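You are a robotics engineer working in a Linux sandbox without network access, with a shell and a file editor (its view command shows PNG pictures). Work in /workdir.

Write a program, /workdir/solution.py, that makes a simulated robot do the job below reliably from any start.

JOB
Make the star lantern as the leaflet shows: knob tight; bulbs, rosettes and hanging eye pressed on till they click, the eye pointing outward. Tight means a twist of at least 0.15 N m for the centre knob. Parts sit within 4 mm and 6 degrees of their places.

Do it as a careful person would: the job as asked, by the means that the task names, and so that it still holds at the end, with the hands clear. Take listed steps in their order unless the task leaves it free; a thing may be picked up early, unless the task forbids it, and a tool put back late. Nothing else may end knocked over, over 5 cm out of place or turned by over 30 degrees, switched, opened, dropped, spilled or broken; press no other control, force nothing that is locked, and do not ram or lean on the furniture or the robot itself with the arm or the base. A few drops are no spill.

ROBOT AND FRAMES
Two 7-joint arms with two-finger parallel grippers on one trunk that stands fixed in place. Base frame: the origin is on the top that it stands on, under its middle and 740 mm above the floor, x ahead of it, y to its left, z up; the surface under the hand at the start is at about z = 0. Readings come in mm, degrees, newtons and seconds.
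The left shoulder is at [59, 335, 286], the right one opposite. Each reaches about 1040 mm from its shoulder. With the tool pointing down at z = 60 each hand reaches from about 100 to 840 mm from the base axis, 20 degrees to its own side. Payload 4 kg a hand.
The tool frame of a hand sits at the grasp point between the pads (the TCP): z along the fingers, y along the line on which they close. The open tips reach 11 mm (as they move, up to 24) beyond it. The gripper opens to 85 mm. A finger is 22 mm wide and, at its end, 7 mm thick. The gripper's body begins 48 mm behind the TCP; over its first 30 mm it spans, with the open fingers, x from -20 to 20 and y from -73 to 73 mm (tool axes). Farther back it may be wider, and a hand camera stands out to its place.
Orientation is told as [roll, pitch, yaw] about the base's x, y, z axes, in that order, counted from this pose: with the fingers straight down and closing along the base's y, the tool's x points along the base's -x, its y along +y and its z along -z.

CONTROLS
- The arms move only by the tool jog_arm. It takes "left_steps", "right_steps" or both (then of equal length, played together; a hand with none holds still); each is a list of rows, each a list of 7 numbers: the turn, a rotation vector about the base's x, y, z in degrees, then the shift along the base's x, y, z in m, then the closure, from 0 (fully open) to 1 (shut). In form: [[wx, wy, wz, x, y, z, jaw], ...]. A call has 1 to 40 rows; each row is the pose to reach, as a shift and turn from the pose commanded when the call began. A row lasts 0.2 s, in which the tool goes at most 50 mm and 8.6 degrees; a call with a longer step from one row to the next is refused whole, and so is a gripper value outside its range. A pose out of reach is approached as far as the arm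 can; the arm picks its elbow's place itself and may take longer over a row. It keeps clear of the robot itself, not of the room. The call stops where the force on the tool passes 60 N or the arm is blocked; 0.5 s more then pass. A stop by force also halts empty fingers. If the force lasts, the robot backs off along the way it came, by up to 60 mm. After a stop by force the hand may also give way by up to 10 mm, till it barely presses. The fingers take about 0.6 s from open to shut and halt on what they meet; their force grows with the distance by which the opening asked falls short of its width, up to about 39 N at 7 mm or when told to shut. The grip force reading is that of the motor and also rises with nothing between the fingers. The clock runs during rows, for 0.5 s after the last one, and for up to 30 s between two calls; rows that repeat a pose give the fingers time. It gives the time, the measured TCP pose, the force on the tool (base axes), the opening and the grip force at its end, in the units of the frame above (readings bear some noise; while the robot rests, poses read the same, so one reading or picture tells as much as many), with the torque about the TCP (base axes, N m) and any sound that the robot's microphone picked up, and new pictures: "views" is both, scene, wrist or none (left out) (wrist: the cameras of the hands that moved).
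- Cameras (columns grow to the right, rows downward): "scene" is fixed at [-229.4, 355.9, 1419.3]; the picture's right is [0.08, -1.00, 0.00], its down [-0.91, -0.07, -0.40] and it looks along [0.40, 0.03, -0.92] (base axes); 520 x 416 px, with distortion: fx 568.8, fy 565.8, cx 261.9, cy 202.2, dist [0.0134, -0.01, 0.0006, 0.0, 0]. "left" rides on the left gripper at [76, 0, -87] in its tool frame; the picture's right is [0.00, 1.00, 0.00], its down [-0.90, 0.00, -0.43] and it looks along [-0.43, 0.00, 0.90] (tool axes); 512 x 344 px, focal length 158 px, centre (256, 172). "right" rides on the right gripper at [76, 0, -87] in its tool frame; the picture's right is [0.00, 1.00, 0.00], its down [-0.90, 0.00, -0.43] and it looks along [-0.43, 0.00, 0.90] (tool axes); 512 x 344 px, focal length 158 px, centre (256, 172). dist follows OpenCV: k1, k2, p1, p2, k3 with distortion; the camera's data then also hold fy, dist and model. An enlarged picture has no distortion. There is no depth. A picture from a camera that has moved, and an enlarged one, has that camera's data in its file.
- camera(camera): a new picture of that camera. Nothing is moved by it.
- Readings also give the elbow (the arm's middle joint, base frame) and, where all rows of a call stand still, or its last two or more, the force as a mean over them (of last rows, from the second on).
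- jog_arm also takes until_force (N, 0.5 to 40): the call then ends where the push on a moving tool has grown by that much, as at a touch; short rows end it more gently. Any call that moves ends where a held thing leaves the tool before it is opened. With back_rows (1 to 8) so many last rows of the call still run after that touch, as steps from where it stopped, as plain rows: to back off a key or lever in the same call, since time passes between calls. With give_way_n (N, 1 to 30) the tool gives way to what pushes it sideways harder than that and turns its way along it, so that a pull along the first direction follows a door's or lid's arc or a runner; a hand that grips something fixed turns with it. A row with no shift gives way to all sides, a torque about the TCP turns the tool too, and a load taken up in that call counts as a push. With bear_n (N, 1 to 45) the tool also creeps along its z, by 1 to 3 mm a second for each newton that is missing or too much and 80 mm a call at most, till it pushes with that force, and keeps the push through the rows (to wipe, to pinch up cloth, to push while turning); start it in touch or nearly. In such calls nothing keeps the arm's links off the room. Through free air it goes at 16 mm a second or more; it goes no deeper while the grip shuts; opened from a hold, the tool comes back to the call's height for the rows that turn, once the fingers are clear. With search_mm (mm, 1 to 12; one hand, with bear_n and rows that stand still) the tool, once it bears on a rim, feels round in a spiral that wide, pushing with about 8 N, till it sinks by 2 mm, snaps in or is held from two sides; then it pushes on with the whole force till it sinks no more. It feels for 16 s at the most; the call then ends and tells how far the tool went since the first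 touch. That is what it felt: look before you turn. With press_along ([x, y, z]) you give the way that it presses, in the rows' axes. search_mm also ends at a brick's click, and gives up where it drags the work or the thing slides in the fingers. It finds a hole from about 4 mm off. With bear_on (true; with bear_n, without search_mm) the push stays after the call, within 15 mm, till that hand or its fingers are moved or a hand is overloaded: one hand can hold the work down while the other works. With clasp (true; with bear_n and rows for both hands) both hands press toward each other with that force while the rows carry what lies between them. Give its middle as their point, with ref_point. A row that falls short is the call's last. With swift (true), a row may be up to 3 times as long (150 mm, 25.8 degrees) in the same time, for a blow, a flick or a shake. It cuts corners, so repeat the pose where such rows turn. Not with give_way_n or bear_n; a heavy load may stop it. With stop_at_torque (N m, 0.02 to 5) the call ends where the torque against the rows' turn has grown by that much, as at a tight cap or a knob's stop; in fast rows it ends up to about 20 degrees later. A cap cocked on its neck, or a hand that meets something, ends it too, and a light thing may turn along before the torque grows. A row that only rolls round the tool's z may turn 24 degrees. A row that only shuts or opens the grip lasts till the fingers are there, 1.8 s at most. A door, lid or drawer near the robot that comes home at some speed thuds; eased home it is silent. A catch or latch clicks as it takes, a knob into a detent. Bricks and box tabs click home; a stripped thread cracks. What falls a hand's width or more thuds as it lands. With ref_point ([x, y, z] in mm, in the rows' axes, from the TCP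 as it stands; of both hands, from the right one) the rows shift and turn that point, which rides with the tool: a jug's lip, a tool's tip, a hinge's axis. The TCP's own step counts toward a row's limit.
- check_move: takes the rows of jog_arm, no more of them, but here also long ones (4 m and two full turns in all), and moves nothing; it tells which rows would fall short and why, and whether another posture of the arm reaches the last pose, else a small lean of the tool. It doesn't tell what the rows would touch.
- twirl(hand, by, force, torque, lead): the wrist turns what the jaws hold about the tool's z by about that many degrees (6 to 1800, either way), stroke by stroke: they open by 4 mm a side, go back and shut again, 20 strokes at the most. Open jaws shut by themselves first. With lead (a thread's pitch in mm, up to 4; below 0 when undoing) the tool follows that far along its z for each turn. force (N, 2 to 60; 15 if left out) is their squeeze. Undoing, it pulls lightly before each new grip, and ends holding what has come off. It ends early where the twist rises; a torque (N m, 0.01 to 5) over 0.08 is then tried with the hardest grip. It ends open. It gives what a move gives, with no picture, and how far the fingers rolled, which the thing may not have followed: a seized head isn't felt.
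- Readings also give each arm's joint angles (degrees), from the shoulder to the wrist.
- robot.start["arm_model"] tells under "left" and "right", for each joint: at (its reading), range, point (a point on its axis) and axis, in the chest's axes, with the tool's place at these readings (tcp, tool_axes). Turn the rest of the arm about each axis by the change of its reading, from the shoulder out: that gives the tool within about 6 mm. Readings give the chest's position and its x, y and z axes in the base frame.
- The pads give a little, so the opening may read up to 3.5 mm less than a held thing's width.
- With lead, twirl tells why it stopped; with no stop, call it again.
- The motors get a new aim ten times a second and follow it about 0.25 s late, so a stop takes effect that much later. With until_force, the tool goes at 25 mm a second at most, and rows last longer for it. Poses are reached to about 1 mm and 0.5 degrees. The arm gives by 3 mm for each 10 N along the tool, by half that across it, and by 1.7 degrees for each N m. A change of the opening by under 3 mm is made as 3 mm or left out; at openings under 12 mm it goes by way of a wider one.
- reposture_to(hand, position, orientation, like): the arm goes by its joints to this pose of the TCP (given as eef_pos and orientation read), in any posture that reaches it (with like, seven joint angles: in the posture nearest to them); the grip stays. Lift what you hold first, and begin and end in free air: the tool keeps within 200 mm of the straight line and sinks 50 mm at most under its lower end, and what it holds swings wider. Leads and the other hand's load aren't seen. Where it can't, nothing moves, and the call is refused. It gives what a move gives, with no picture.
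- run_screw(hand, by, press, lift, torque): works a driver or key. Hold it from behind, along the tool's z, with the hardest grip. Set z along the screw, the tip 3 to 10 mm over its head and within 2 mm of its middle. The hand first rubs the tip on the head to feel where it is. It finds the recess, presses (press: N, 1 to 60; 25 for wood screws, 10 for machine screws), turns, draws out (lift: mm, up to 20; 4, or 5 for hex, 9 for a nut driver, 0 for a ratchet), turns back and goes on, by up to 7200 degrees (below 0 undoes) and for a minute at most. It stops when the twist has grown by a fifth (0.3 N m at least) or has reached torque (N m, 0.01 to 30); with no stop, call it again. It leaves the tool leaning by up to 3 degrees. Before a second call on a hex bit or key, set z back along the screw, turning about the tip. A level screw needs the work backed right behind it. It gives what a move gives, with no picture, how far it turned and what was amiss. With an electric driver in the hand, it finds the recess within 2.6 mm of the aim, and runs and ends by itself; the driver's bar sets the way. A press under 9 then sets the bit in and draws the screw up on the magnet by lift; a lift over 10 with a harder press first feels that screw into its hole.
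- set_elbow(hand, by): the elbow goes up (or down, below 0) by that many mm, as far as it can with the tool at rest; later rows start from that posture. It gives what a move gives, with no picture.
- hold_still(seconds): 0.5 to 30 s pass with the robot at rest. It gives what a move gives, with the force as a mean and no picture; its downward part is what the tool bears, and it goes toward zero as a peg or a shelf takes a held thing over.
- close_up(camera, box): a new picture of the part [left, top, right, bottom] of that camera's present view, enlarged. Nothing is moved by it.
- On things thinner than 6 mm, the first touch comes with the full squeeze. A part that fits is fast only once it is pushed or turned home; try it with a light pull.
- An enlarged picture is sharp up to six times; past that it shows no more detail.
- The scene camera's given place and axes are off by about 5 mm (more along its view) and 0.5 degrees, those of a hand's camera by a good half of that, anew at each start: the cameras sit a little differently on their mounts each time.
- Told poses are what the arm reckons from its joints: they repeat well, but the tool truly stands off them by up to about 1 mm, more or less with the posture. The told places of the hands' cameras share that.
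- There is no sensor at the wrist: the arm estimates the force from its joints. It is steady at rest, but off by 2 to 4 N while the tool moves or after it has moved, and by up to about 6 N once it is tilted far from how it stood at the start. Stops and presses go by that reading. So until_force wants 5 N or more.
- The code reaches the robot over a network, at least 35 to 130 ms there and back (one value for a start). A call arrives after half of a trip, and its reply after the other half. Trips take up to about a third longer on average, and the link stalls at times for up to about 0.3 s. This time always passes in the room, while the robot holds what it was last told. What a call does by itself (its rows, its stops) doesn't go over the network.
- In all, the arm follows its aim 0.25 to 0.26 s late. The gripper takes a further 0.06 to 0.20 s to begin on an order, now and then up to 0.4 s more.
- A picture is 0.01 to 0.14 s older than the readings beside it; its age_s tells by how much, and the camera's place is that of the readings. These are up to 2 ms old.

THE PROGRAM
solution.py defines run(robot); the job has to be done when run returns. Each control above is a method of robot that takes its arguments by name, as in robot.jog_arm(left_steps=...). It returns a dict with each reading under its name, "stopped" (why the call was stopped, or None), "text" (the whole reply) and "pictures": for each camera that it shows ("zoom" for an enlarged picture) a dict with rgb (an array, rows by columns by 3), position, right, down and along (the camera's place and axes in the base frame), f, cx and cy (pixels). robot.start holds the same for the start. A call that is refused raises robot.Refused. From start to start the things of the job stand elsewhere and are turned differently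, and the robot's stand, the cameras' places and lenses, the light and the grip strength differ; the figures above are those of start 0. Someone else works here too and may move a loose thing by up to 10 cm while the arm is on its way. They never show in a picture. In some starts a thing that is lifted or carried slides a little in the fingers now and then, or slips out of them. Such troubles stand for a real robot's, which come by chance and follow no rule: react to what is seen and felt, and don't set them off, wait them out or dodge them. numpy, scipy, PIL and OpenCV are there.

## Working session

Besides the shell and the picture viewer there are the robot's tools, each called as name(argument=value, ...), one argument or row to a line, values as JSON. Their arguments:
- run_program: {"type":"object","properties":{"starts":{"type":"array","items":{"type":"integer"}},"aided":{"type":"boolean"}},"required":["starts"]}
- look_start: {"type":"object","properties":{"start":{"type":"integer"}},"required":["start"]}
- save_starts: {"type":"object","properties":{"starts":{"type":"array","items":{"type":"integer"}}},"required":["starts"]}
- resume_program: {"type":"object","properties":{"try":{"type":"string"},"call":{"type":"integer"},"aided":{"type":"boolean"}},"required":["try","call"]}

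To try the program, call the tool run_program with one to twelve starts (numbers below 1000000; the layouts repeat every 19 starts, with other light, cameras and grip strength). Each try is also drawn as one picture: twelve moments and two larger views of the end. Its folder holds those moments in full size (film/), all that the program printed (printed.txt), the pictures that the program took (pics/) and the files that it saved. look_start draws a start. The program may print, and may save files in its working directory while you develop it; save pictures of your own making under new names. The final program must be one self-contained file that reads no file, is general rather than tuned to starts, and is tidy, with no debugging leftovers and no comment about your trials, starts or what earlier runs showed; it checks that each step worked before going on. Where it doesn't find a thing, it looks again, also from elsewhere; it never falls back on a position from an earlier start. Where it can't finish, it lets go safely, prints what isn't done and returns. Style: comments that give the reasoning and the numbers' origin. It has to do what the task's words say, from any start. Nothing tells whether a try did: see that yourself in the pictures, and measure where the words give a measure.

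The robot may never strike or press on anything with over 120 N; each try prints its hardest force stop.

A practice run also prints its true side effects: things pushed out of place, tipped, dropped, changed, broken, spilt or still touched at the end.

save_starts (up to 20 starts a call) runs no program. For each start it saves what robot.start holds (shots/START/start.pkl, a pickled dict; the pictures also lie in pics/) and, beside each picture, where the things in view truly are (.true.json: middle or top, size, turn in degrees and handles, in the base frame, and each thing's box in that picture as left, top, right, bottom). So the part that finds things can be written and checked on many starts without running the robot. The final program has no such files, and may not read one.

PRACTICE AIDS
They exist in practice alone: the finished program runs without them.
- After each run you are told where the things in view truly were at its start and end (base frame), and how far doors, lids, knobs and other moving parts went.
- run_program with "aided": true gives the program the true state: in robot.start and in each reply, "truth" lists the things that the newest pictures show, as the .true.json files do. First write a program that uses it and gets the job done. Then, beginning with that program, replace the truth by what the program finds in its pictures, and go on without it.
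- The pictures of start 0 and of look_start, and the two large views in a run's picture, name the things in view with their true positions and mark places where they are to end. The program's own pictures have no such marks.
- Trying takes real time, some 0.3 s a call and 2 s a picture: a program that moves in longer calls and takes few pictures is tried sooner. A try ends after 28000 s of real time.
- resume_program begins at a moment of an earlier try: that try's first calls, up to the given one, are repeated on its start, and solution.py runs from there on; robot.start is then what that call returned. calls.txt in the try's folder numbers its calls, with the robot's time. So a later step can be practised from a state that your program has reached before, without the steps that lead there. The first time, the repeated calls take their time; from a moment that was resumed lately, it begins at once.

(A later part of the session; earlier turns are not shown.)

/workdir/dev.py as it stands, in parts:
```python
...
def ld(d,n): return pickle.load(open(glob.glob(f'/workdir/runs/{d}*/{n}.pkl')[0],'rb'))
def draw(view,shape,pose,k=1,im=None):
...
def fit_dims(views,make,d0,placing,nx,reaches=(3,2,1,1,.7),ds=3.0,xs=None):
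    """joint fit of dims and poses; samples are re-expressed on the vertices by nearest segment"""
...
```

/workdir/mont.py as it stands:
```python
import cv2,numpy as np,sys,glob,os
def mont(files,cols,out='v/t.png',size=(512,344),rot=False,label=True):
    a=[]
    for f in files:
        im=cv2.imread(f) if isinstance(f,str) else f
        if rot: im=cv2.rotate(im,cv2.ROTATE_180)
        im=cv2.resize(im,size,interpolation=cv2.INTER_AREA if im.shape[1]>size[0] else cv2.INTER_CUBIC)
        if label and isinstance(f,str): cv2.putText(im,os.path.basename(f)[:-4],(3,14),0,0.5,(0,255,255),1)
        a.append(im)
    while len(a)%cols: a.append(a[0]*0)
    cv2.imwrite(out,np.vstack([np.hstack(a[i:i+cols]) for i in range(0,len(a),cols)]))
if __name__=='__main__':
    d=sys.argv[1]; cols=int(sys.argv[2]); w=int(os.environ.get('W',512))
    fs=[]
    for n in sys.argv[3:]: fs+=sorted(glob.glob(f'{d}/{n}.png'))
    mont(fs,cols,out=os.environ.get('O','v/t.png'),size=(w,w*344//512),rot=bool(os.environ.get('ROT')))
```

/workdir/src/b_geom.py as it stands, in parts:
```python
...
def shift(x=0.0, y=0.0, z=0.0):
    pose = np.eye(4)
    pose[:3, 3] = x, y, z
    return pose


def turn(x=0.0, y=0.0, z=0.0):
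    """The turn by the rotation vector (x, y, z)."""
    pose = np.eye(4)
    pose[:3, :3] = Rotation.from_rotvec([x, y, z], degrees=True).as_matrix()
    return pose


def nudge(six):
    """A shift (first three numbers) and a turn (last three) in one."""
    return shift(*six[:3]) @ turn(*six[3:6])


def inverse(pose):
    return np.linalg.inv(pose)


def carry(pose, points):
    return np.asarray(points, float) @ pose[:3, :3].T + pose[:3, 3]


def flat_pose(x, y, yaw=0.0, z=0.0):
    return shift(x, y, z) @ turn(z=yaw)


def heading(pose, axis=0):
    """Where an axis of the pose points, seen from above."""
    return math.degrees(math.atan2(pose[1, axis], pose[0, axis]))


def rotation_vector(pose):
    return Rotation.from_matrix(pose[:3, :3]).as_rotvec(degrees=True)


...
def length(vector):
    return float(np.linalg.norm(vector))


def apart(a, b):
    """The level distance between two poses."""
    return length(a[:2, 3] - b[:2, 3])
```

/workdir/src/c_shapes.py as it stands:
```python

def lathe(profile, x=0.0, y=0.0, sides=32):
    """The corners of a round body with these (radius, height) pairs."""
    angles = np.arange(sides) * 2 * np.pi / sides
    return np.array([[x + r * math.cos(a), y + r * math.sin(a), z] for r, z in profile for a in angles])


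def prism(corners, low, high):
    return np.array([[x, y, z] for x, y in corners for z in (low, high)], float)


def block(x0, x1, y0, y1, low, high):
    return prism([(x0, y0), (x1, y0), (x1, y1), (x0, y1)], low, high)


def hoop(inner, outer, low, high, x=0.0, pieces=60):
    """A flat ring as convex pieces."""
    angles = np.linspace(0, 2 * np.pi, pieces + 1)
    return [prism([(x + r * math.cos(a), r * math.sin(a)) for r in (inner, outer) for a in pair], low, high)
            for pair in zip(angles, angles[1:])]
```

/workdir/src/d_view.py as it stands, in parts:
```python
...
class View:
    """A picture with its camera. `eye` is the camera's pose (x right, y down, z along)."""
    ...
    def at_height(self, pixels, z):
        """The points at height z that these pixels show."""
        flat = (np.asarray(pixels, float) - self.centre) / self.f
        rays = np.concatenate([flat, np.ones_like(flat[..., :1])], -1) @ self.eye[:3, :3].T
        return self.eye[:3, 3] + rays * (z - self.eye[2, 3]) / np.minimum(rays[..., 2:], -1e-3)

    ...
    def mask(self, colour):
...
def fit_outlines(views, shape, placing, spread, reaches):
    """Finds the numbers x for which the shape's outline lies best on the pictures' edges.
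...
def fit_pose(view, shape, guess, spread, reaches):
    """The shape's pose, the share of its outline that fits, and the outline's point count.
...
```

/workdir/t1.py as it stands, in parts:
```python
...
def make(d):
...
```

View /workdir/v/t.png

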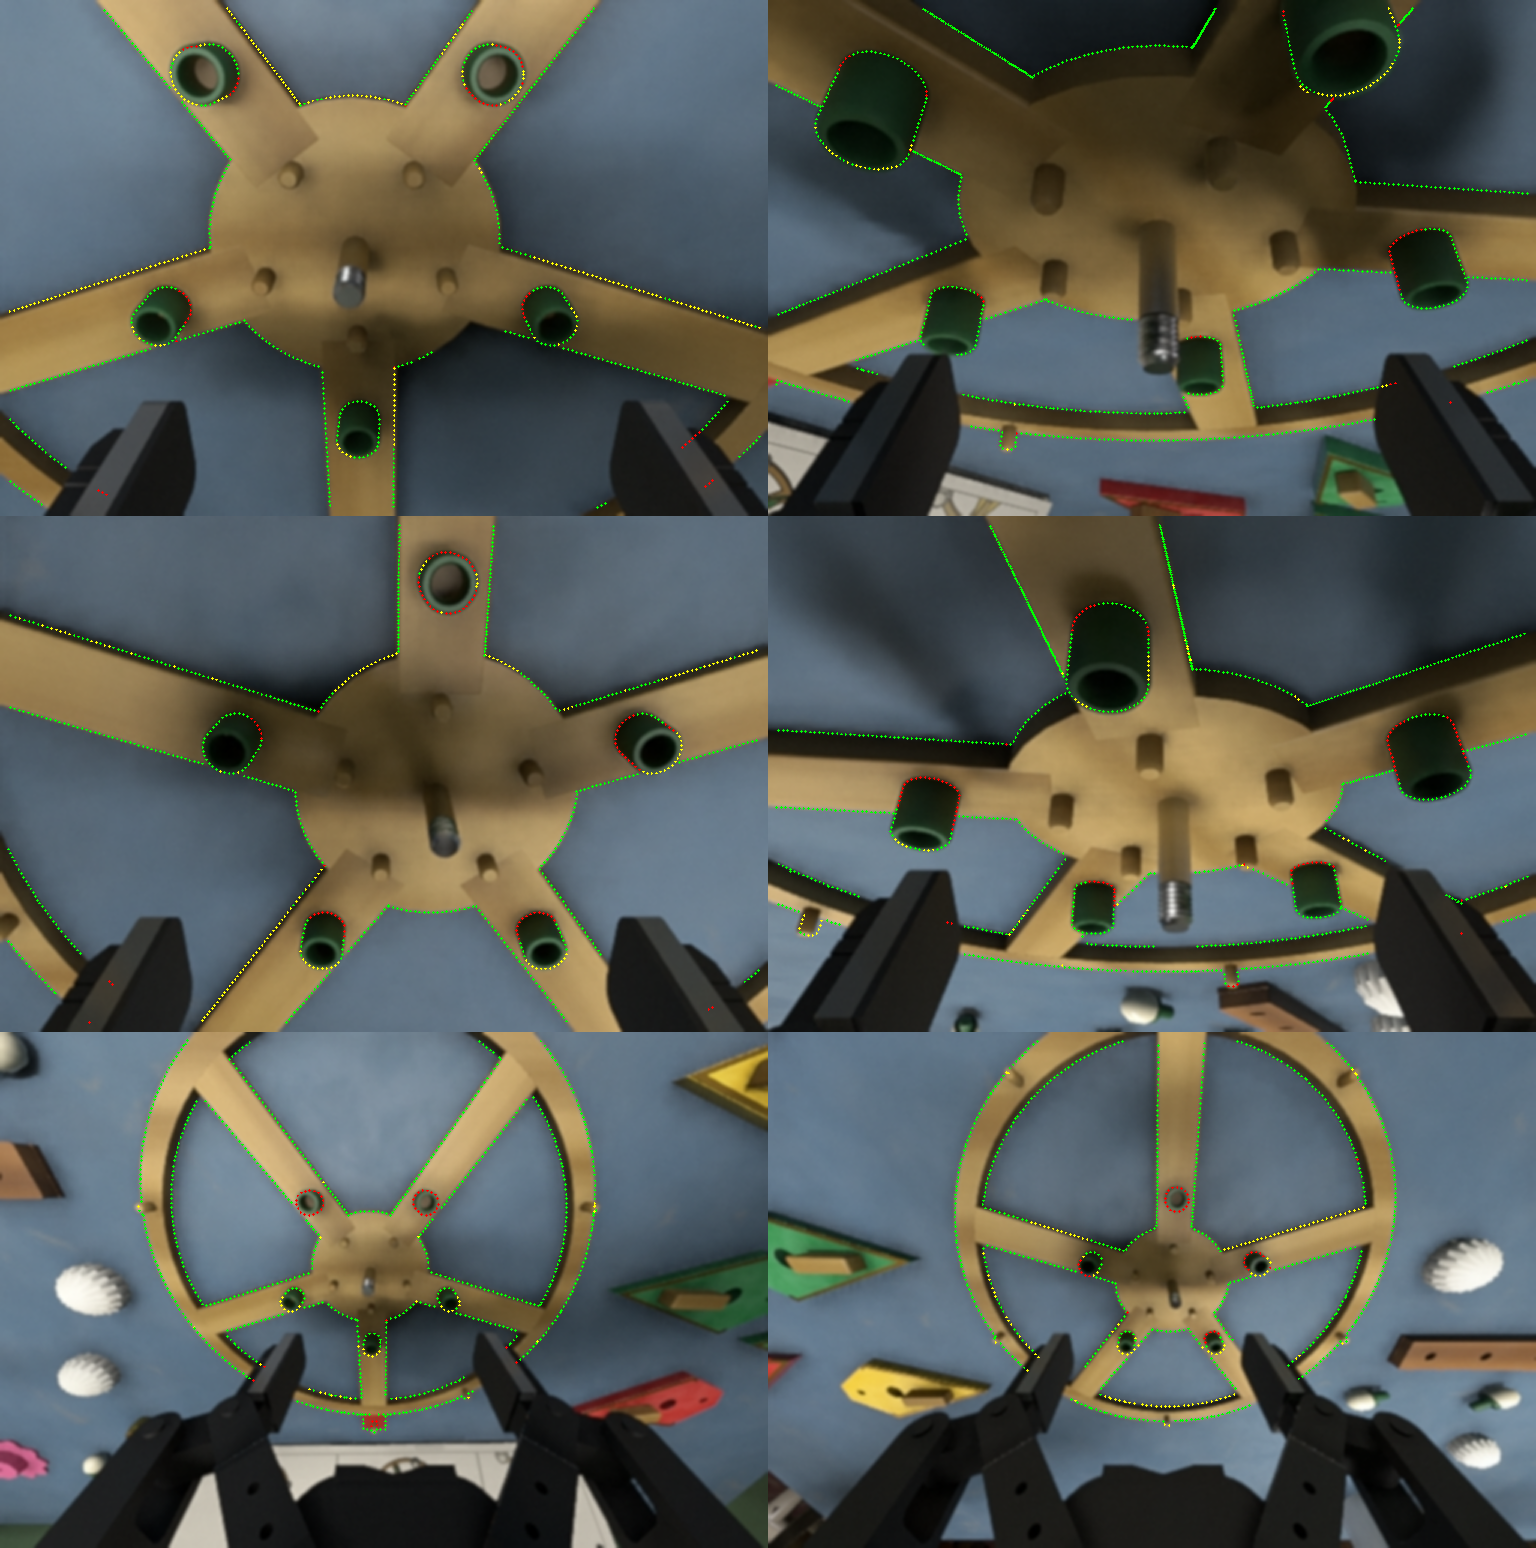

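```bash
cd /workdir; cat > t2.py <<'E'
from dev import *
def blind(v): v.blind=cv2.dilate(cv2.morphologyEx(((v.hsv[...,2]<45)&(v.hsv[...,1]<.12)).astype(np.uint8),cv2.MORPH_OPEN,np.ones((15,15))),np.ones((9,9)))
ims=[]
def go(names,make,d0,P0,mount,ms,reaches=(6,4,3,2,1,1,.7),show=2):
    vs=[View(ld('005',n)) for n in names]
    pl=lambda x:[inverse(v.told@nudge(mount+x[3:9]))@P0@flat_pose(*x[:3]) for v in vs]
    x,d=fit_dims(vs,make,d0,pl,9,reaches=reaches,xs=[10,10,10]+[ms]*3+[ms/20]*3)
    P=P0@flat_pose(*x[:3]); print(names[0],P[:2,3],heading(P),'mount',mount+x[3:9],'\n   dims',d)
    for v in vs[:show]:
        v.eye=v.told@nudge(mount+x[3:9]); ims.append(draw(v,make(d),P,1))
ML=np.array([-3.29,-1.72,0.08,0.09,0.16,-0.07])
HUES['ya']=(25,70,.25)
def star(d):
    x0,y0,x1,y1,x2,h,hb,a,b,w,ht=d
    return [('ya',prism([(x0,-y0),(x0,y0),(x1,y1),(x1,-y1),(x2,0)],0,h)),('ya',prism([(x1,y1),(x1,-y1),(x2,0)],0,hb)),('ya',block(a,b,-w,w,h,ht))]
go([f's{i}' for i in range(6)],star,[-67,9,-32,34.5,67,8,9,-6,35,6,21],flat_pose(284,196,-89),ML,.3)
def bulb(d):
    prof=[(d[0],-18),(d[1],-16),(d[2],-13),(d[3],-9),(d[4],-6),(d[5],-2),(d[6],d[7])]
    T=shift(0,0,d[12])@turn(y=90)
    return [('green',carry(T,lathe([(d[8],d[9]),(d[8],d[10]-1),(d[8]-.6,d[10])]))),('green',carry(T,lathe([(d[11],d[7]),(d[11],d[9])]))),('white',carry(T,lathe(prof)))]
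MR=np.zeros(6)
def flower(d):
    return [('pink',lathe([(d[0],0),(d[0],d[1])]))]+[('pink',carry(turn(z=36*k),prism([(d[0]-1,-d[4]),(d[0]-1,d[4]),(d[2]-.7,d[3]),(d[2],0),(d[2]-.7,-d[3])],0,d[1]))) for k in range(10)]+[('pink',lathe([(d[5],d[1]),(d[5],d[6])]))]
go([f'flower{i}' for i in range(4)],flower,[31,3,37,2,7,18,13],flat_pose(630,-466,-105+18),MR,3)
go([f'bulb{i}' for i in range(4)],bulb,[2,5,7,8.3,8.5,8,7,1,4,4.5,18,7,8.5],flat_pose(276,-231,-71),MR,3,show=4)
def eye(d):
    return [('blue',p) for p in hoop(d[0],d[1],0,d[2],x=d[3],pieces=24)]+[('blue',lathe([(d[4],0),(d[4],d[5])]))]
v=View(ld('005','eye0')); a=v.at_height([60*4/3,(408-258)*4/3],17); b=v.at_height([148*4/3,(405-258)*4/3],6); print(a,b)
go([f'eye{i}' for i in range(4)],eye,[9,13,6,21,9,17],flat_pose(*a[:2],np.degrees(np.arctan2(*(b-a)[1::-1]))),MR,3)
def knob(d): return [('gold',lathe([(d[0],0),(d[0],d[1]),(d[2],d[3]),(d[4],d[5])]))]
v=View(ld('005','knob0')); a=v.at_height([152*4/3,(872-774)*4/3],14)
go([f'knob{i}' for i in range(3)],knob,[13,13,11,18,5,20],flat_pose(*a[:2]),MR,3)
def ros(d): return [('white',lathe([(d[0],0),(d[1],d[2]),(d[3],d[4]),(d[5],d[6])]))]
go([f'ros{i}' for i in range(3)],ros,[17,17,10,13,17,5,22],flat_pose(494,-295),MR,3)
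mont(ims,4,size=(384,258))
for n in ['s0','s2','s4']:
    v=View(ld('005',n),nudge(ML))
    m=((v.hsv[...,2]<40)|v.mask('table')).astype(np.uint8); 
    for c in cv2.findContours(m,cv2.RETR_LIST,cv2.CHAIN_APPROX_NONE)[0]:
        if 20<len(c)<150:
            p=carry(inverse(flat_pose(284,196,-89)),v.at_height(c[:,0],8)); e=cv2.minEnclosingCircle(p[:,:2].astype(np.float32))
            if abs(e[0][1])<3: print(n,np.array(e[0]),e[1])
E
python3 t2.py
```

```text
n 2095 median px 0.33451982673608427
s0 [284.41 195.79] -88.00603458407603 mount [-5.53 -3.01  0.12 -0.34  1.01 -0.8 ] 
   dims [-67.99   9.34 -32.91  34.82  68.81   8.87   8.99  -2.53  34.87   6.81  19.95]
n 468 median px 0.9595650693056434
flower0 [ 631.56 -466.25] -86.9162524945066 mount [-0.16 -4.14  3.73 -0.83 -0.08  0.07] 
   dims [  37.24    1.67 -158.4     2.4    12.57   18.03   11.7 ]
n 630 median px 0.43310264754543937
bulb0 [ 275.86 -229.29] -70.04487893363725 mount [-3.12 -2.84 -2.95 -0.39  0.99 -0.02] 
   dims [ 1.89  4.96  7.3   9.14  8.5   9.06  8.06  1.9   4.09  6.4  20.17  7.46  7.71]
[ 499.57 -435.84   17.  ] [ 519.6  -440.03    6.  ]
n 1190 median px 0.45958510898685034
eye0 [ 500.62 -436.73] -8.665266406930598 mount [-0.82 -0.88 13.08  0.28  0.05  0.03] 
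   dims [ 8.36 12.32  5.48 18.78  8.51 13.03]
n 371 median px 0.773472016999051
knob0 [ 575.34 -280.86] 4.740162708816129 mount [-2.55  1.04 35.08  3.67  0.73  1.31] 
   dims [11.02  2.67  8.65 10.91  4.58 13.29]
n 501 median px 1.1266411597807746
ros0 [ 495.24 -293.82] -10.230424828245054 mount [-0.32  6.65  0.21  3.   -0.12 -0.01] 
   dims [18.02 20.32  9.93 17.23 16.34 11.76 21.14]
s0 [-53.22   0.23] 3.2005434036254883
s0 [-20.75   0.07] 7.362791538238525
s2 [-53.12   0.68] 2.8937671184539795
s2 [-20.51   0.74] 6.832911014556885
s4 [-21.31   0.16] 7.225803375244141
s4 [-53.41   0.13] 3.0544517040252686
```

View /workdir/v/t.png

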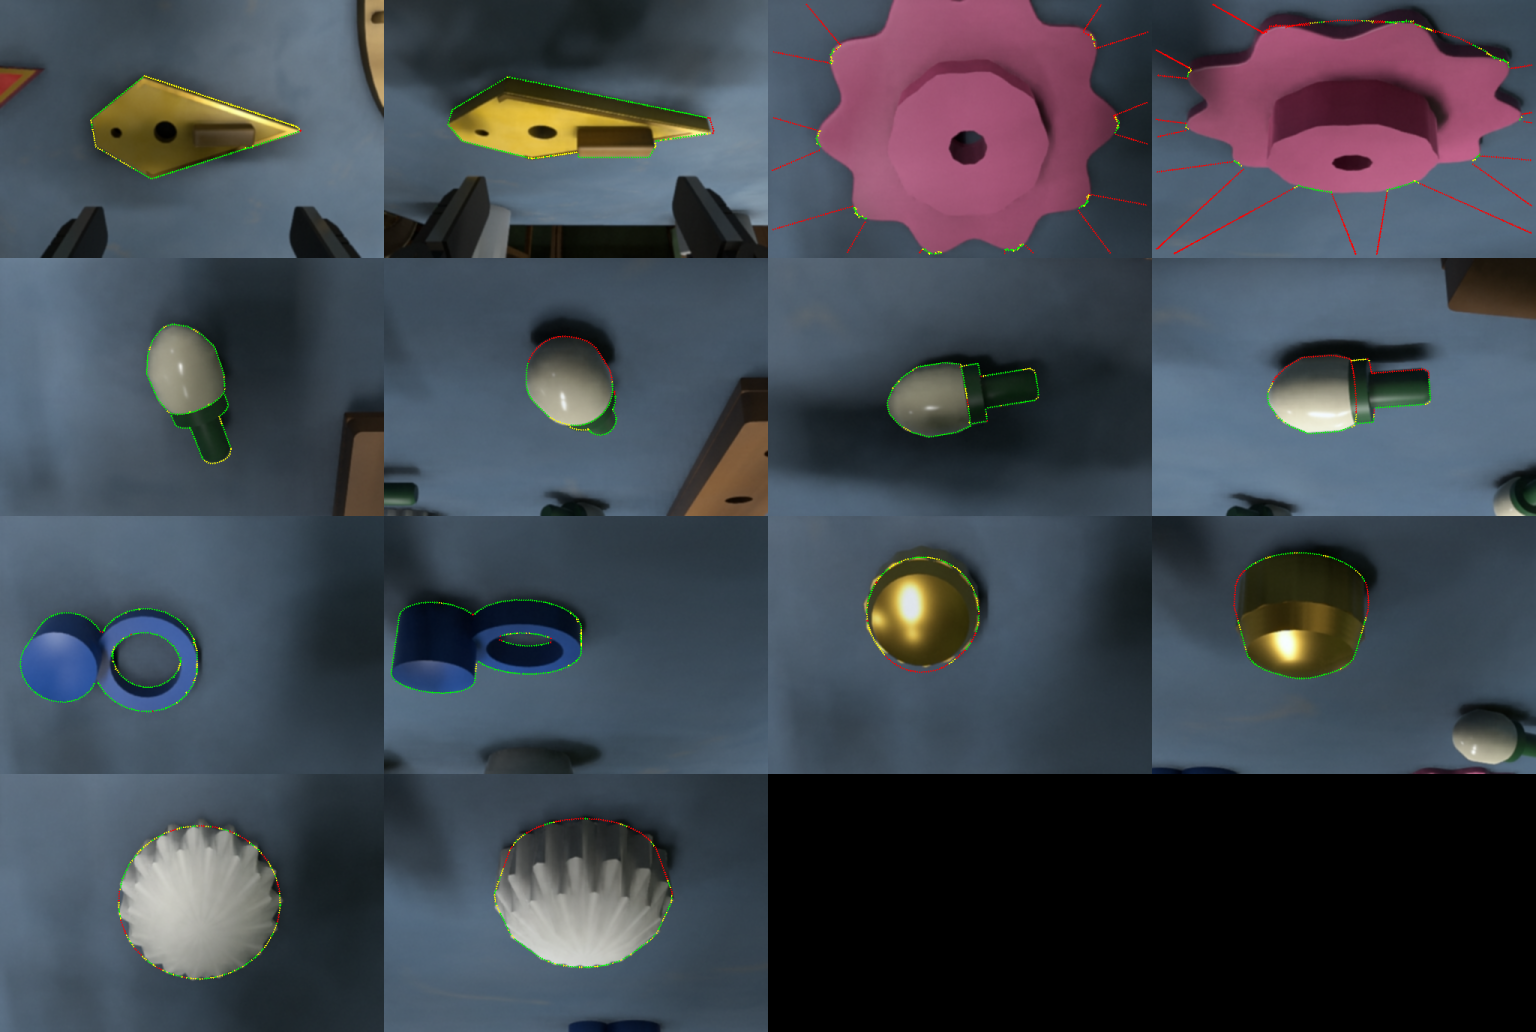

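```bash
cd /workdir; cat > src/e_hand.py <<'E'

# ---------------------------------------------------------------------------------------------
# The hands
# ---------------------------------------------------------------------------------------------

# The tool with its fingers straight down at yaw 0.
DOWN = np.diag([-1.0, 1.0, -1.0, 1.0])
FULL_OPENING = 85.0


def tool_at(position, yaw, lean=0.0):
    """A tool pose. The camera is on the side opposite to `yaw`; lean > 0 tips that side up."""
    return shift(*position) @ turn(z=yaw) @ turn(y=lean) @ DOWN


def straight(start, goal, step, swing):
    """Poses from start to goal, at most `step` mm and `swing` degrees apart."""
    way, spin = goal[:3, 3] - start[:3, 3], rotation_vector(goal @ inverse(start))
    count = max(1, math.ceil(length(way) / step), math.ceil(length(spin) / swing))
    poses = []
    for part in np.arange(1, count + 1) / count:
        pose = turn(*spin * part) @ start
        pose[:3, 3] = start[:3, 3] + way * part
        poses.append(pose)
    return poses


class Hand:
    def __init__(self, robot, side):
        self.robot, self.side = robot, side
        self.jaw = 0.0
        self.mount = np.eye(4)
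        self.gains = np.ones(3)
        self.note(robot.start)
        self.lens = robot.start["pictures"][side]
        self.camera = inverse(self.pose) @ View(self.lens).told

    def note(self, reply):
        self.reply = reply
        self.pose = shift(*reply[self.side + "_eef_pos"])
        angles = Rotation.from_euler("xyz", reply[self.side + "_orientation"], degrees=True)
        self.pose[:3, :3] = angles.as_matrix() @ DOWN[:3, :3]
        self.force = np.array(reply[self.side + "_force"], float)
        self.width = float(reply[self.side + "_gripper_width"])
        self.joints = np.array(reply[self.side + "_joint angles"], float)
        return reply

    def rows(self, poses, start):
        return [[*map(float, rotation_vector(pose @ inverse(start))),
                 *map(float, (pose[:3, 3] - start[:3, 3]) / 1000), self.jaw] for pose in poses]

    def play(self, poses, **options):
        start = self.pose
        for first in range(0, len(poses), 40):
            batch = poses[first:first + 40]
            reply = self.note(self.robot.jog_arm(**{self.side + "_steps": self.rows(batch, start)}, **options))
            if reply["stopped"]:
                break
            start = batch[-1]
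        return reply

    def move(self, *goals, step=40.0, swing=8.0, rest=0, **options):
        poses, start = [], self.pose
        for goal in goals:
            poses += straight(start, goal, step, swing)
            start = goal
        return self.play(poses + [start] * rest, **options)

    def open_to(self, width):
        self.jaw = float(np.clip(1 - width / FULL_OPENING, 0, 1))
        return self.play([self.pose])

    def look(self, point=None, span=None, hidden=()):
        """A picture; with a point, enlarged so that `span` mm round it fill its height."""
        height, width = self.lens["rgb"].shape[:2]
        if point is None:
            picture = self.robot.camera(camera=self.side)["pictures"][self.side]
        else:
            seen = carry(inverse(self.pose @ self.camera @ self.mount), point)
            scale = self.lens["f"] / max(seen[2], 1.0)
            box = np.array([width, height]) / np.clip(height / (span * scale), 1.05, 6.0)
            middle = np.array([self.lens["cx"], self.lens["cy"]]) + seen[:2] * scale
            corner = np.clip(middle - box / 2, 0, [width, height] - box)
            edges = [int(v) for v in (*corner, *(corner + box))]
            picture = self.robot.close_up(camera=self.side, box=edges)["pictures"]["zoom"]
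        return View(picture, self.mount, self.gains, hidden)

E
cat >> src/c_shapes.py <<'E'


def frame_shape():
    shape = [("red", block(147, 177.4, -11.9, 11.9, 0, 7.7))]
    shape += [("wood", piece) for piece in hoop(141.9, 154.2, 0, 7.9)]
    shape += [("wood", lathe([(42.6, 0), (42.6, 7.9)], sides=48))]
    shape += [("wood", carry(turn(z=72 * k), block(30, 145, -11.8, 11.8, 0, 7.9))) for k in range(5)]
    socket = lathe([(6.8, 7.9), (6.8, 20.1), (6.1, 20.8)], x=60.8)
    shape += [("green", carry(turn(z=72 * k), socket)) for k in range(5)]
    return shape + [(None, lathe([(4.5, 8), (4.5, 45)]))]

E
cat > devrun.py <<'E'

# ---- dev only ----
import pickle as _pk
_lg=open('log.txt','w')
np.set_printoptions(precision=2,suppress=True,linewidth=200)
def P(*a): print(*a,file=_lg,flush=True)
_tag=['']
def T(s): _tag[0]=s
class Spy:
    def __init__(s,r): s.r=r; s.start=r.start; s.Refused=r.Refused; s.n=0; s.last=r.start
    def __getattr__(s,name):
        f=getattr(s.r,name)
        def g(**k):
            out=f(**k); s.n+=1
            for c,p in (out.get('pictures') or {}).items():
                nm=_tag[0] or f'p{s.n:04d}'; _tag[0]=''
                cv2.imwrite(nm+'.png',p['rgb'][:,:,::-1]); _pk.dump({**p,'reply':{a:b for a,b in s.last.items() if a not in('pictures','truth','arm_model')}},open(nm+'.pkl','wb'))
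            if 'left_eef_pos' in out: s.last=out
            return out
        return g
_STD={'stopped','text','time_s','pictures','truth','chest position','chest axes'}
def S(h,tag=''):
    r=h.reply; s=h.side
    ex={k:v for k,v in r.items() if k not in _STD and not k.startswith(('left_','right_')) and 'joints allow' not in k}
    known=[l for l in r['text'].split('\n') if not l.startswith(('time_s','left_','right_','chest ')) and 'joints allow' not in l]
    P(tag,f"t{r['time_s']}",r[s+'_eef_pos'],r[s+'_orientation'],'F',r[s+'_force'],'M',r[s+'_moment'],'w',r[s+'_gripper_width'],r[s+'_finger_force'],'|',r['stopped'] or '',known or '')
E
cat > mk.sh <<'E'
#!/bin/bash
# mk.sh script.py : library + dev helpers + script -> solution.py
cd /workdir; cat src/[a-y]*.py devrun.py $1 > solution.py; python3 -m py_compile solution.py
E
chmod +x mk.sh
cat > ex1.py <<'E'
def run(robot):
    robot=Spy(robot); L=Hand(robot,'left'); R=Hand(robot,'right')
    C=np.array([395,-40,10.])
    L.move(tool_at([400,250,250],60))
    R.move(tool_at([400,-100,200],-60))
    n=0
    for yaw in [-30,-120,-210]:
        for lean,h in [(0,100),(-30,60)]:
            R.move(tool_at(C+[0,0,h],yaw,lean),rest=2); T(f'rc{n}'); R.look(C,200); n+=1
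    R.move(tool_at(C+[0,0,150],-120))
    for nm,Q,sp in [('bulb',[276,-231,9],55),('ros',[494,-295,11],55),('flower',[630,-466,7],95),('eye',[507,-437,8],60),('knob',[575,-281,10],50)]:
        Q=np.array(Q,float); n=0
        R.move(tool_at(Q+[0,0,120],-120))
        for yaw,lean in [(-30,-45),(-30,15),(-100,15),(-100,-45),(-200,15)]:
            if nm=='knob' and yaw==-100 and lean<0: continue
            R.move(tool_at(Q+[0,0,50],yaw,lean),rest=2); T(f'{nm}{n}'); R.look(Q,sp); n+=1
        R.move(tool_at(Q+[0,0,120],-120))
    R.move(tool_at([330,-420,220],-120),rest=2)
    L.move(tool_at([430,60,150],100),rest=2)
    Q=np.array([400,110,0.]); 
    L.move(tool_at([270,300,150],150),tool_at([220,100,60],150),rest=2); S(L,'pre')
    for w in [85,60,45,36,25,17,12,0]:
        L.open_to(w); S(L,f'w{w}'); T(f'fing{w}'); L.look(carry(L.pose,[0,0,5]),130)
        if w in (85,45,25,12):
            z=26.5 if w<80 else 15
            L.move(tool_at([220,100,z+3],150),rest=2); S(L,' above')
            L.move(tool_at([220,100,5],150),step=1,until_force=6); S(L,' touch')
            L.play([L.pose]*3); S(L,' rest')
            L.move(tool_at([220,100,60],150),rest=2); S(L,' up')
    g=tool_at([220,100,60],150)
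    for d in [(0,0,0),(0,0,0),(.3,0,0),(.6,0,0),(.6,.3,0),(.6,.3,.3),(2,2,2),(2,2,2)]:
        L.move(shift(*d)@g,rest=1); S(L,f'fine{d}')
E
./mk.sh ex1.py
```

```text
(no output)
```

run_program(
  starts=[15],
)

```text
start 15: the program ran to its end; ended at 176 s after 116 calls; force stops 0; side effects: none; picture: runs/006_start15/film.png
truly, at the start (base frame, mm): yellow star point middle [284.0, 196.0, 11.0], turned -89.0 degrees; red star point middle [536.0, 226.0, 11.0], turned -80.0 degrees; green star point middle [460.0, 344.0, 11.0], turned -90.0 degrees; green star point middle [414.0, 212.0, 11.0], turned -91.0 degrees; red star point middle [304.0, 354.0, 11.0], turned -74.0 degrees; centre flower middle [630.0, -466.0, 7.0], turned -105.0 degrees; fairy bulb middle [147.0, -219.0, 9.0], turned 46.0 degrees; fairy bulb middle [276.0, -231.0, 9.0], turned -71.0 degrees; fairy bulb middle [633.0, -362.0, 9.0], turned -29.0 degrees; fairy bulb middle [201.0, -310.0, 9.0], turned -1.0 degrees; fairy bulb middle [274.0, -353.0, 9.0], turned 129.0 degrees; white rosette middle [196.0, -379.0, 11.0], turned -48.0 degrees; white rosette middle [494.0, -295.0, 11.0], turned 125.0 degrees; white rosette middle [389.0, -372.0, 11.0], turned -28.0 degrees; white rosette middle [696.0, -334.0, 11.0], turned 166.0 degrees; white rosette middle [410.0, -246.0, 11.0], turned -139.0 degrees
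truly, at the end (base frame, mm): yellow star point middle [284.0, 196.0, 11.0], turned -89.0 degrees; red star point middle [536.0, 226.0, 11.0], turned -80.0 degrees; green star point middle [460.0, 344.0, 11.0], turned -90.0 degrees; green star point middle [414.0, 212.0, 11.0], turned -91.0 degrees; red star point middle [304.0, 354.0, 11.0], turned -74.0 degrees; centre flower middle [630.0, -466.0, 7.0], turned -105.0 degrees; fairy bulb middle [147.0, -219.0, 9.0], turned 46.0 degrees; fairy bulb middle [276.0, -231.0, 9.0], turned -71.0 degrees; fairy bulb middle [633.0, -362.0, 9.0], turned -29.0 degrees; fairy bulb middle [201.0, -310.0, 9.0], turned -1.0 degrees; fairy bulb middle [274.0, -353.0, 9.0], turned 129.0 degrees; white rosette middle [196.0, -379.0, 11.0], turned -48.0 degrees; white rosette middle [494.0, -295.0, 11.0], turned 125.0 degrees; white rosette middle [389.0, -372.0, 11.0], turned -28.0 degrees; white rosette middle [696.0, -334.0, 11.0], turned 166.0 degrees; white rosette middle [410.0, -246.0, 11.0], turned -139.0 degrees
```

```bash
cd /workdir; cat runs/006*/log.txt | cut -c1-170;  W=384 python3 mont.py runs/006_start15 4 fing85 fing60 fing45 fing36 fing25 fing17 fing12 fing0
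```

```text
pre t131.9 [219.4, 100.4, 60.2] [0.0, 0.4, 150.0] F [0.3, 1.9, -0.8] M [-0.38, 0.27, 0.04] w 85.3 0.0 |  
w85 t132.8 [219.4, 100.6, 60.2] [0.0, 0.4, 150.0] F [0.4, 1.9, -0.7] M [-0.36, 0.28, 0.04] w 85.3 0.1 |  
 above t134.4 [220.0, 99.9, 17.7] [0.0, -0.1, 149.9] F [-0.4, 0.2, 0.5] M [0.02, 0.01, 0.16] w 85.3 0.0 |  
 touch t137.2 [220.3, 100.0, 10.8] [0.0, -0.1, 149.9] F [-0.9, 0.1, 1.0] M [-0.09, -0.01, 0.13] w 85.3 0.1 | stopped in row 11 (left hand): the force on the tool changed 
 rest t138.4 [220.3, 100.0, 10.8] [0.0, -0.1, 149.9] F [-0.9, 0.1, 0.9] M [-0.09, 0.0, 0.14] w 85.3 0.1 |  
 up t139.9 [220.1, 99.9, 60.3] [0.1, -0.1, 149.9] F [-0.5, -0.4, -0.5] M [0.09, 0.0, -0.1] w 85.3 0.0 |  
w60 t140.9 [220.1, 100.0, 60.1] [0.1, -0.1, 149.9] F [-0.5, -0.4, -0.5] M [0.09, 0.01, -0.11] w 60.5 0.0 |  
w45 t142.1 [220.1, 100.0, 60.1] [0.1, -0.1, 149.9] F [-0.5, -0.4, -0.5] M [0.08, 0.0, -0.1] w 45.1 0.0 |  
 above t143.5 [220.4, 99.8, 29.6] [-0.1, 0.2, 150.4] F [-0.2, 0.6, 1.4] M [-0.1, 0.06, 0.15] w 45.1 0.0 |  
 touch t146.4 [219.4, 100.3, 21.5] [-0.1, 0.2, 149.9] F [-0.2, 0.2, 1.9] M [-0.06, 0.04, 0.19] w 45.1 0.1 | stopped in row 11 (left hand): the force on the tool changed b
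 rest t147.6 [219.4, 100.3, 21.5] [-0.1, 0.2, 149.9] F [-0.5, 0.3, 1.7] M [-0.04, 0.04, 0.18] w 45.1 0.0 |  
 up t148.8 [220.7, 99.4, 60.4] [0.0, -0.3, 149.9] F [-0.4, -0.6, -0.9] M [0.17, -0.07, -0.07] w 45.1 0.2 |  
w36 t149.9 [220.7, 99.5, 60.3] [0.0, -0.3, 149.9] F [-0.4, -0.7, -1.0] M [0.19, -0.07, -0.07] w 36.5 0.1 |  
w25 t151.1 [220.7, 99.4, 60.3] [0.0, -0.3, 149.9] F [-0.4, -0.7, -0.9] M [0.19, -0.06, -0.07] w 25.1 0.0 |  
 above t152.5 [219.6, 100.6, 29.5] [-0.1, 0.2, 150.4] F [-0.4, -0.9, 2.6] M [0.22, -0.02, 0.14] w 25.1 0.0 |  
 touch t154.9 [220.4, 99.8, 23.9] [-0.1, 0.2, 149.9] F [-0.1, -0.2, 2.5] M [0.05, 0.04, 0.17] w 25.1 0.2 | stopped in row 9 (left hand): the force on the tool changed by 
 rest t156.2 [220.2, 99.9, 23.9] [-0.1, 0.2, 149.9] F [-0.3, 0.0, 2.4] M [0.06, 0.05, 0.17] w 25.1 0.3 |  
 up t157.4 [219.4, 100.4, 60.4] [0.1, -0.1, 150.0] F [0.3, 0.2, -0.2] M [-0.02, 0.12, 0.0] w 25.1 0.1 |  
w17 t158.6 [219.3, 100.5, 60.3] [0.1, -0.1, 150.0] F [0.4, 0.2, -0.2] M [-0.02, 0.13, 0.01] w 17.3 0.1 |  
w12 t159.8 [219.4, 100.4, 60.3] [0.1, -0.1, 150.0] F [0.3, 0.2, -0.2] M [-0.02, 0.12, 0.01] w 12.4 0.0 |  
 above t161.2 [220.5, 100.1, 29.0] [0.1, -0.2, 150.0] F [-0.4, -0.6, 2.0] M [0.03, 0.01, 0.16] w 12.4 0.0 |  
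 touch t163.6 [220.3, 99.4, 24.4] [0.1, -0.1, 150.0] F [0.2, -1.3, 1.7] M [0.19, 0.02, 0.2] w 12.4 0.0 | stopped in row 9 (left hand): the force on the tool changed by as
 rest t164.8 [220.3, 99.4, 24.5] [0.1, -0.1, 150.0] F [0.0, -1.3, 1.5] M [0.19, 0.03, 0.21] w 12.4 0.1 |  
 up t166.1 [219.9, 100.2, 60.1] [0.0, 0.3, 150.0] F [-0.7, 0.2, -0.8] M [-0.05, 0.09, -0.11] w 12.4 0.0 |  
w0 t167.1 [220.0, 100.2, 59.9] [0.0, 0.3, 150.0] F [-0.6, 0.2, -0.8] M [-0.07, 0.09, -0.11] w 0.0 19.7 |  
fine(0, 0, 0) t168.3 [219.9, 100.4, 60.0] [-0.3, -0.1, 150.0] F [-0.4, -0.3, -0.1] M [-0.02, 0.07, -0.05] w 0.0 19.3 |  
fine(0, 0, 0) t169.3 [219.5, 99.6, 60.0] [0.2, 0.0, 150.0] F [-0.3, -0.3, 0.6] M [-0.01, 0.15, -0.03] w 0.0 19.0 |  
fine(0.3, 0, 0) t170.4 [221.2, 100.1, 60.4] [-0.2, 0.0, 150.0] F [-1.4, -0.7, -0.2] M [-0.06, 0.0, -0.02] w 0.0 19.4 |  
fine(0.6, 0, 0) t171.4 [220.3, 100.1, 59.5] [0.2, 0.0, 150.0] F [-1.4, -0.7, -0.2] M [-0.02, -0.06, -0.01] w 0.0 19.5 |  
fine(0.6, 0.3, 0) t172.5 [220.5, 99.7, 59.6] [-0.2, 0.0, 150.0] F [-1.1, -0.3, -0.3] M [-0.05, 0.03, -0.01] w 0.0 19.7 |  
fine(0.6, 0.3, 0.3) t173.5 [220.6, 101.4, 61.0] [0.2, 0.0, 150.0] F [-1.1, -1.1, -0.9] M [0.02, -0.13, -0.02] w 0.0 19.0 |  
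fine(2, 2, 2) t174.6 [222.5, 101.6, 62.2] [-0.2, 0.0, 150.1] F [-1.4, -0.3, -1.1] M [-0.11, -0.12, -0.05] w 0.0 18.5 |  
fine(2, 2, 2) t175.6 [221.1, 101.6, 62.1] [0.3, 0.0, 150.0] F [-0.3, -0.4, -1.0] M [0.04, 0.02, -0.12] w 0.0 19.2 |  
```

View /workdir/v/t.png

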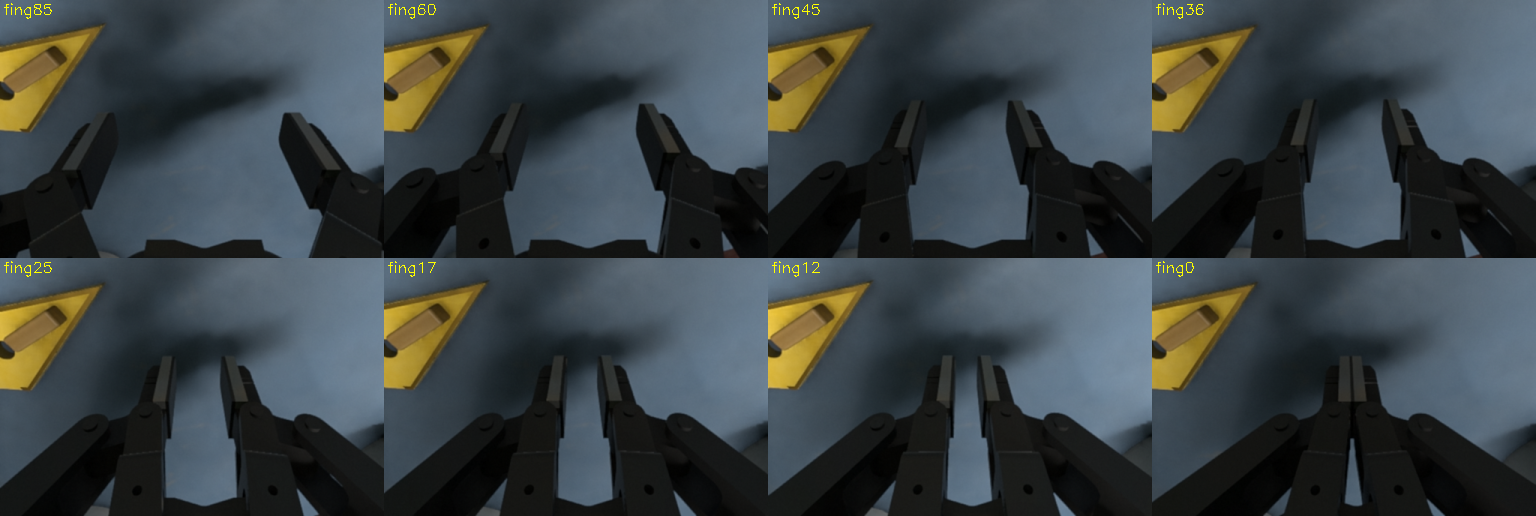

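```bash
cd /workdir; cat > t3.py <<'E'
from dev import *
def blind(v): v.blind=cv2.dilate(cv2.morphologyEx(((v.hsv[...,2]<40)&(v.hsv[...,1]<.2)).astype(np.uint8),cv2.MORPH_OPEN,np.ones((11,11))),np.ones((9,9)))
vs=[View(ld('006',f'rc{i}')) for i in range(6)]
for v in vs: blind(v)
F0=flat_pose(395,-40,0)
x,s,n=fit_outlines(vs,frame_shape(),lambda x:[inverse(v.told@nudge(x[3:9]))@F0@flat_pose(*x[:3]) for v in vs],[5,5,3,3,3,3,.4,.4,.4],(6,4,2,1,1))
print(x,s,n); MR=x[3:9]
F=F0@flat_pose(*x[:3])
for v in vs:
    v.eye=v.told@nudge(MR); P,s,n=fit_pose(v,frame_shape(),F,[3,3,3,1,1,1],(1,1,1)); e=inverse(F)@P; print(e[:3,3],rotation_vector(e),round(s,2),n)
ims=[]
def go(names,make,d0,P0,mount,reaches=(5,3,2,1,1,.7),show=(0,1,4),ds=1.):
    vs=[View(ld('006',n),nudge(mount)) for n in names]
    pl=lambda x:[inverse(v.eye@shift(*x[3+2*i:5+2*i],0))@P0@flat_pose(*x[:3]) for i,v in enumerate(vs)]
    x,d=fit_dims(vs,make,d0,pl,3+2*len(vs),reaches=reaches,xs=[10,10,10]+[.2]*2*len(vs),ds=ds)
    P=P0@flat_pose(*x[:3]); print(names[0],P[:2,3],heading(P),x[3:],'\n   dims',d)
    for i in show:
        v=vs[i]; v.eye=v.eye@shift(*x[3+2*i:5+2*i],0); ims.append(draw(v,make(d),P,1))
def bulb(d):
    prof=[(d[0],d[13]),(d[1],-16),(d[2],-13),(d[3],-9),(d[4],-5),(d[6],d[7])]
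    T=shift(0,0,d[12])@turn(y=90)
    return [('green',carry(T,lathe([(d[8],d[9]),(d[8],d[10]-1.2),(d[5],d[10])]))),('green',carry(T,lathe([(d[11],d[7]),(d[11],d[9])]))),('white',carry(T,lathe(prof)))]
def flower(d):
    return [('pink',lathe([(d[0],0),(d[0],d[1])],sides=40))]+[('pink',carry(turn(z=36*k),prism([(30,-d[4]),(30,d[4]),(d[2]-.9,d[3]),(d[2],.7),(d[2],-.7),(d[2]-.9,-d[3])],0,d[1]))) for k in range(10)]+[('pink',lathe([(d[5],d[1]),(d[5],d[6])]))]
go([f'flower{i}' for i in range(5)],flower,[31,3,37,2,7,18,13],flat_pose(630,-466,-105+18),MR)
go([f'bulb{i}' for i in range(5)],bulb,[2,5,7,8.3,8.5,3.4,7.5,1,4,5,18,7,8.5,-18],flat_pose(276,-231,-71),MR)
def eye(d):
    return [('blue',p) for p in hoop(d[0],d[1],0,d[2],x=d[3],pieces=24)]+[('blue',lathe([(d[4],0),(d[4],d[5])]))]
go([f'eye{i}' for i in range(5)],eye,[9,13,6,21,9,15],flat_pose(500.6,-436.7,-9),MR)
def knob(d): return [('gold',lathe([(d[0],0),(d[0],d[1]),(d[2],d[3]),(d[4],d[5])]))]
go([f'knob{i}' for i in range(4)],knob,[13,13,11,18,5,20],flat_pose(575,-281),MR,show=(0,1,3))
def ros(d): return [('white',lathe([(d[0],0),(d[0],d[1]),(d[2],d[3]),(d[4],d[5]),(3,d[6])]))]
go([f'ros{i}' for i in range(5)],ros,[17,10,15,15,9,20,22],flat_pose(494,-295),MR)
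mont(ims,3,size=(450,302))
E
python3 t3.py
```

```text
[ 0.37  0.05  0.25 -1.18 -0.3   2.08  0.02  0.14  0.08] 0.8791881443298969 6208
[0.64 0.08 0.08] [ 0.05  0.2  -0.02] 0.88 1021
[-0.55  0.73  0.41] [-0.12  0.26 -0.01] 0.95 1086
[-0.14 -0.13  0.03] [ 0.13 -0.04 -0.02] 0.79 1026
[0.17 0.26 0.56] [ 0.01  0.06 -0.02] 0.91 1053
[-0.08  0.25 -0.35] [-0.21 -0.18  0.07] 0.78 1029
[ 0.43 -0.21  0.16] [-0.11 -0.12 -0.03] 0.95 1017
n 514 median px 0.7393759036501972
flower0 [ 630.02 -465.38] -79.19304513157589 [-0.71 -2.78 -0.   -3.41 -1.44 -2.41 -1.12 -2.48  0.06 -0.99] 
   dims [38.74 -2.45 37.    2.    7.   19.42 10.42]
n 901 median px 0.4730803670484818
bulb0 [ 275.05 -229.88] -70.55329063960563 [-0.01  0.15  0.08 -0.01 -0.07 -0.39 -0.25 -0.01  0.9  -1.09] 
   dims [  1.83   3.87   6.74   8.66   8.75   2.79   8.16   1.25   3.86   6.29  19.39   7.15   8.73 -17.08]
n 1615 median px 0.268116213678919
eye0 [ 497.27 -435.78] -8.830219983433286 [-0.39 -0.3   0.02 -2.93 -1.5  -2.   -1.09 -0.33 -0.55  0.21] 
   dims [ 9.01 13.24  6.02 20.21  9.14 14.19]
n 620 median px 0.9879588682507645
knob0 [ 562.2  -273.92] -6.924525213396154 [  0.07  -5.89  -0.25 -14.52 -11.73  -6.41  -2.46   9.05] 
   dims [12.12  9.81 10.21 14.92  4.96 17.62]
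n 950 median px 1.3440563472994995
ros0 [ 492.48 -292.49] -1.0643932245649097 [-0.   -2.87  0.64 -5.43 -2.52 -3.31 -2.58 -2.31 -0.03 -0.  ] 
   dims [19.66  8.02 16.6  14.61 10.84 19.35 22.  ]
```

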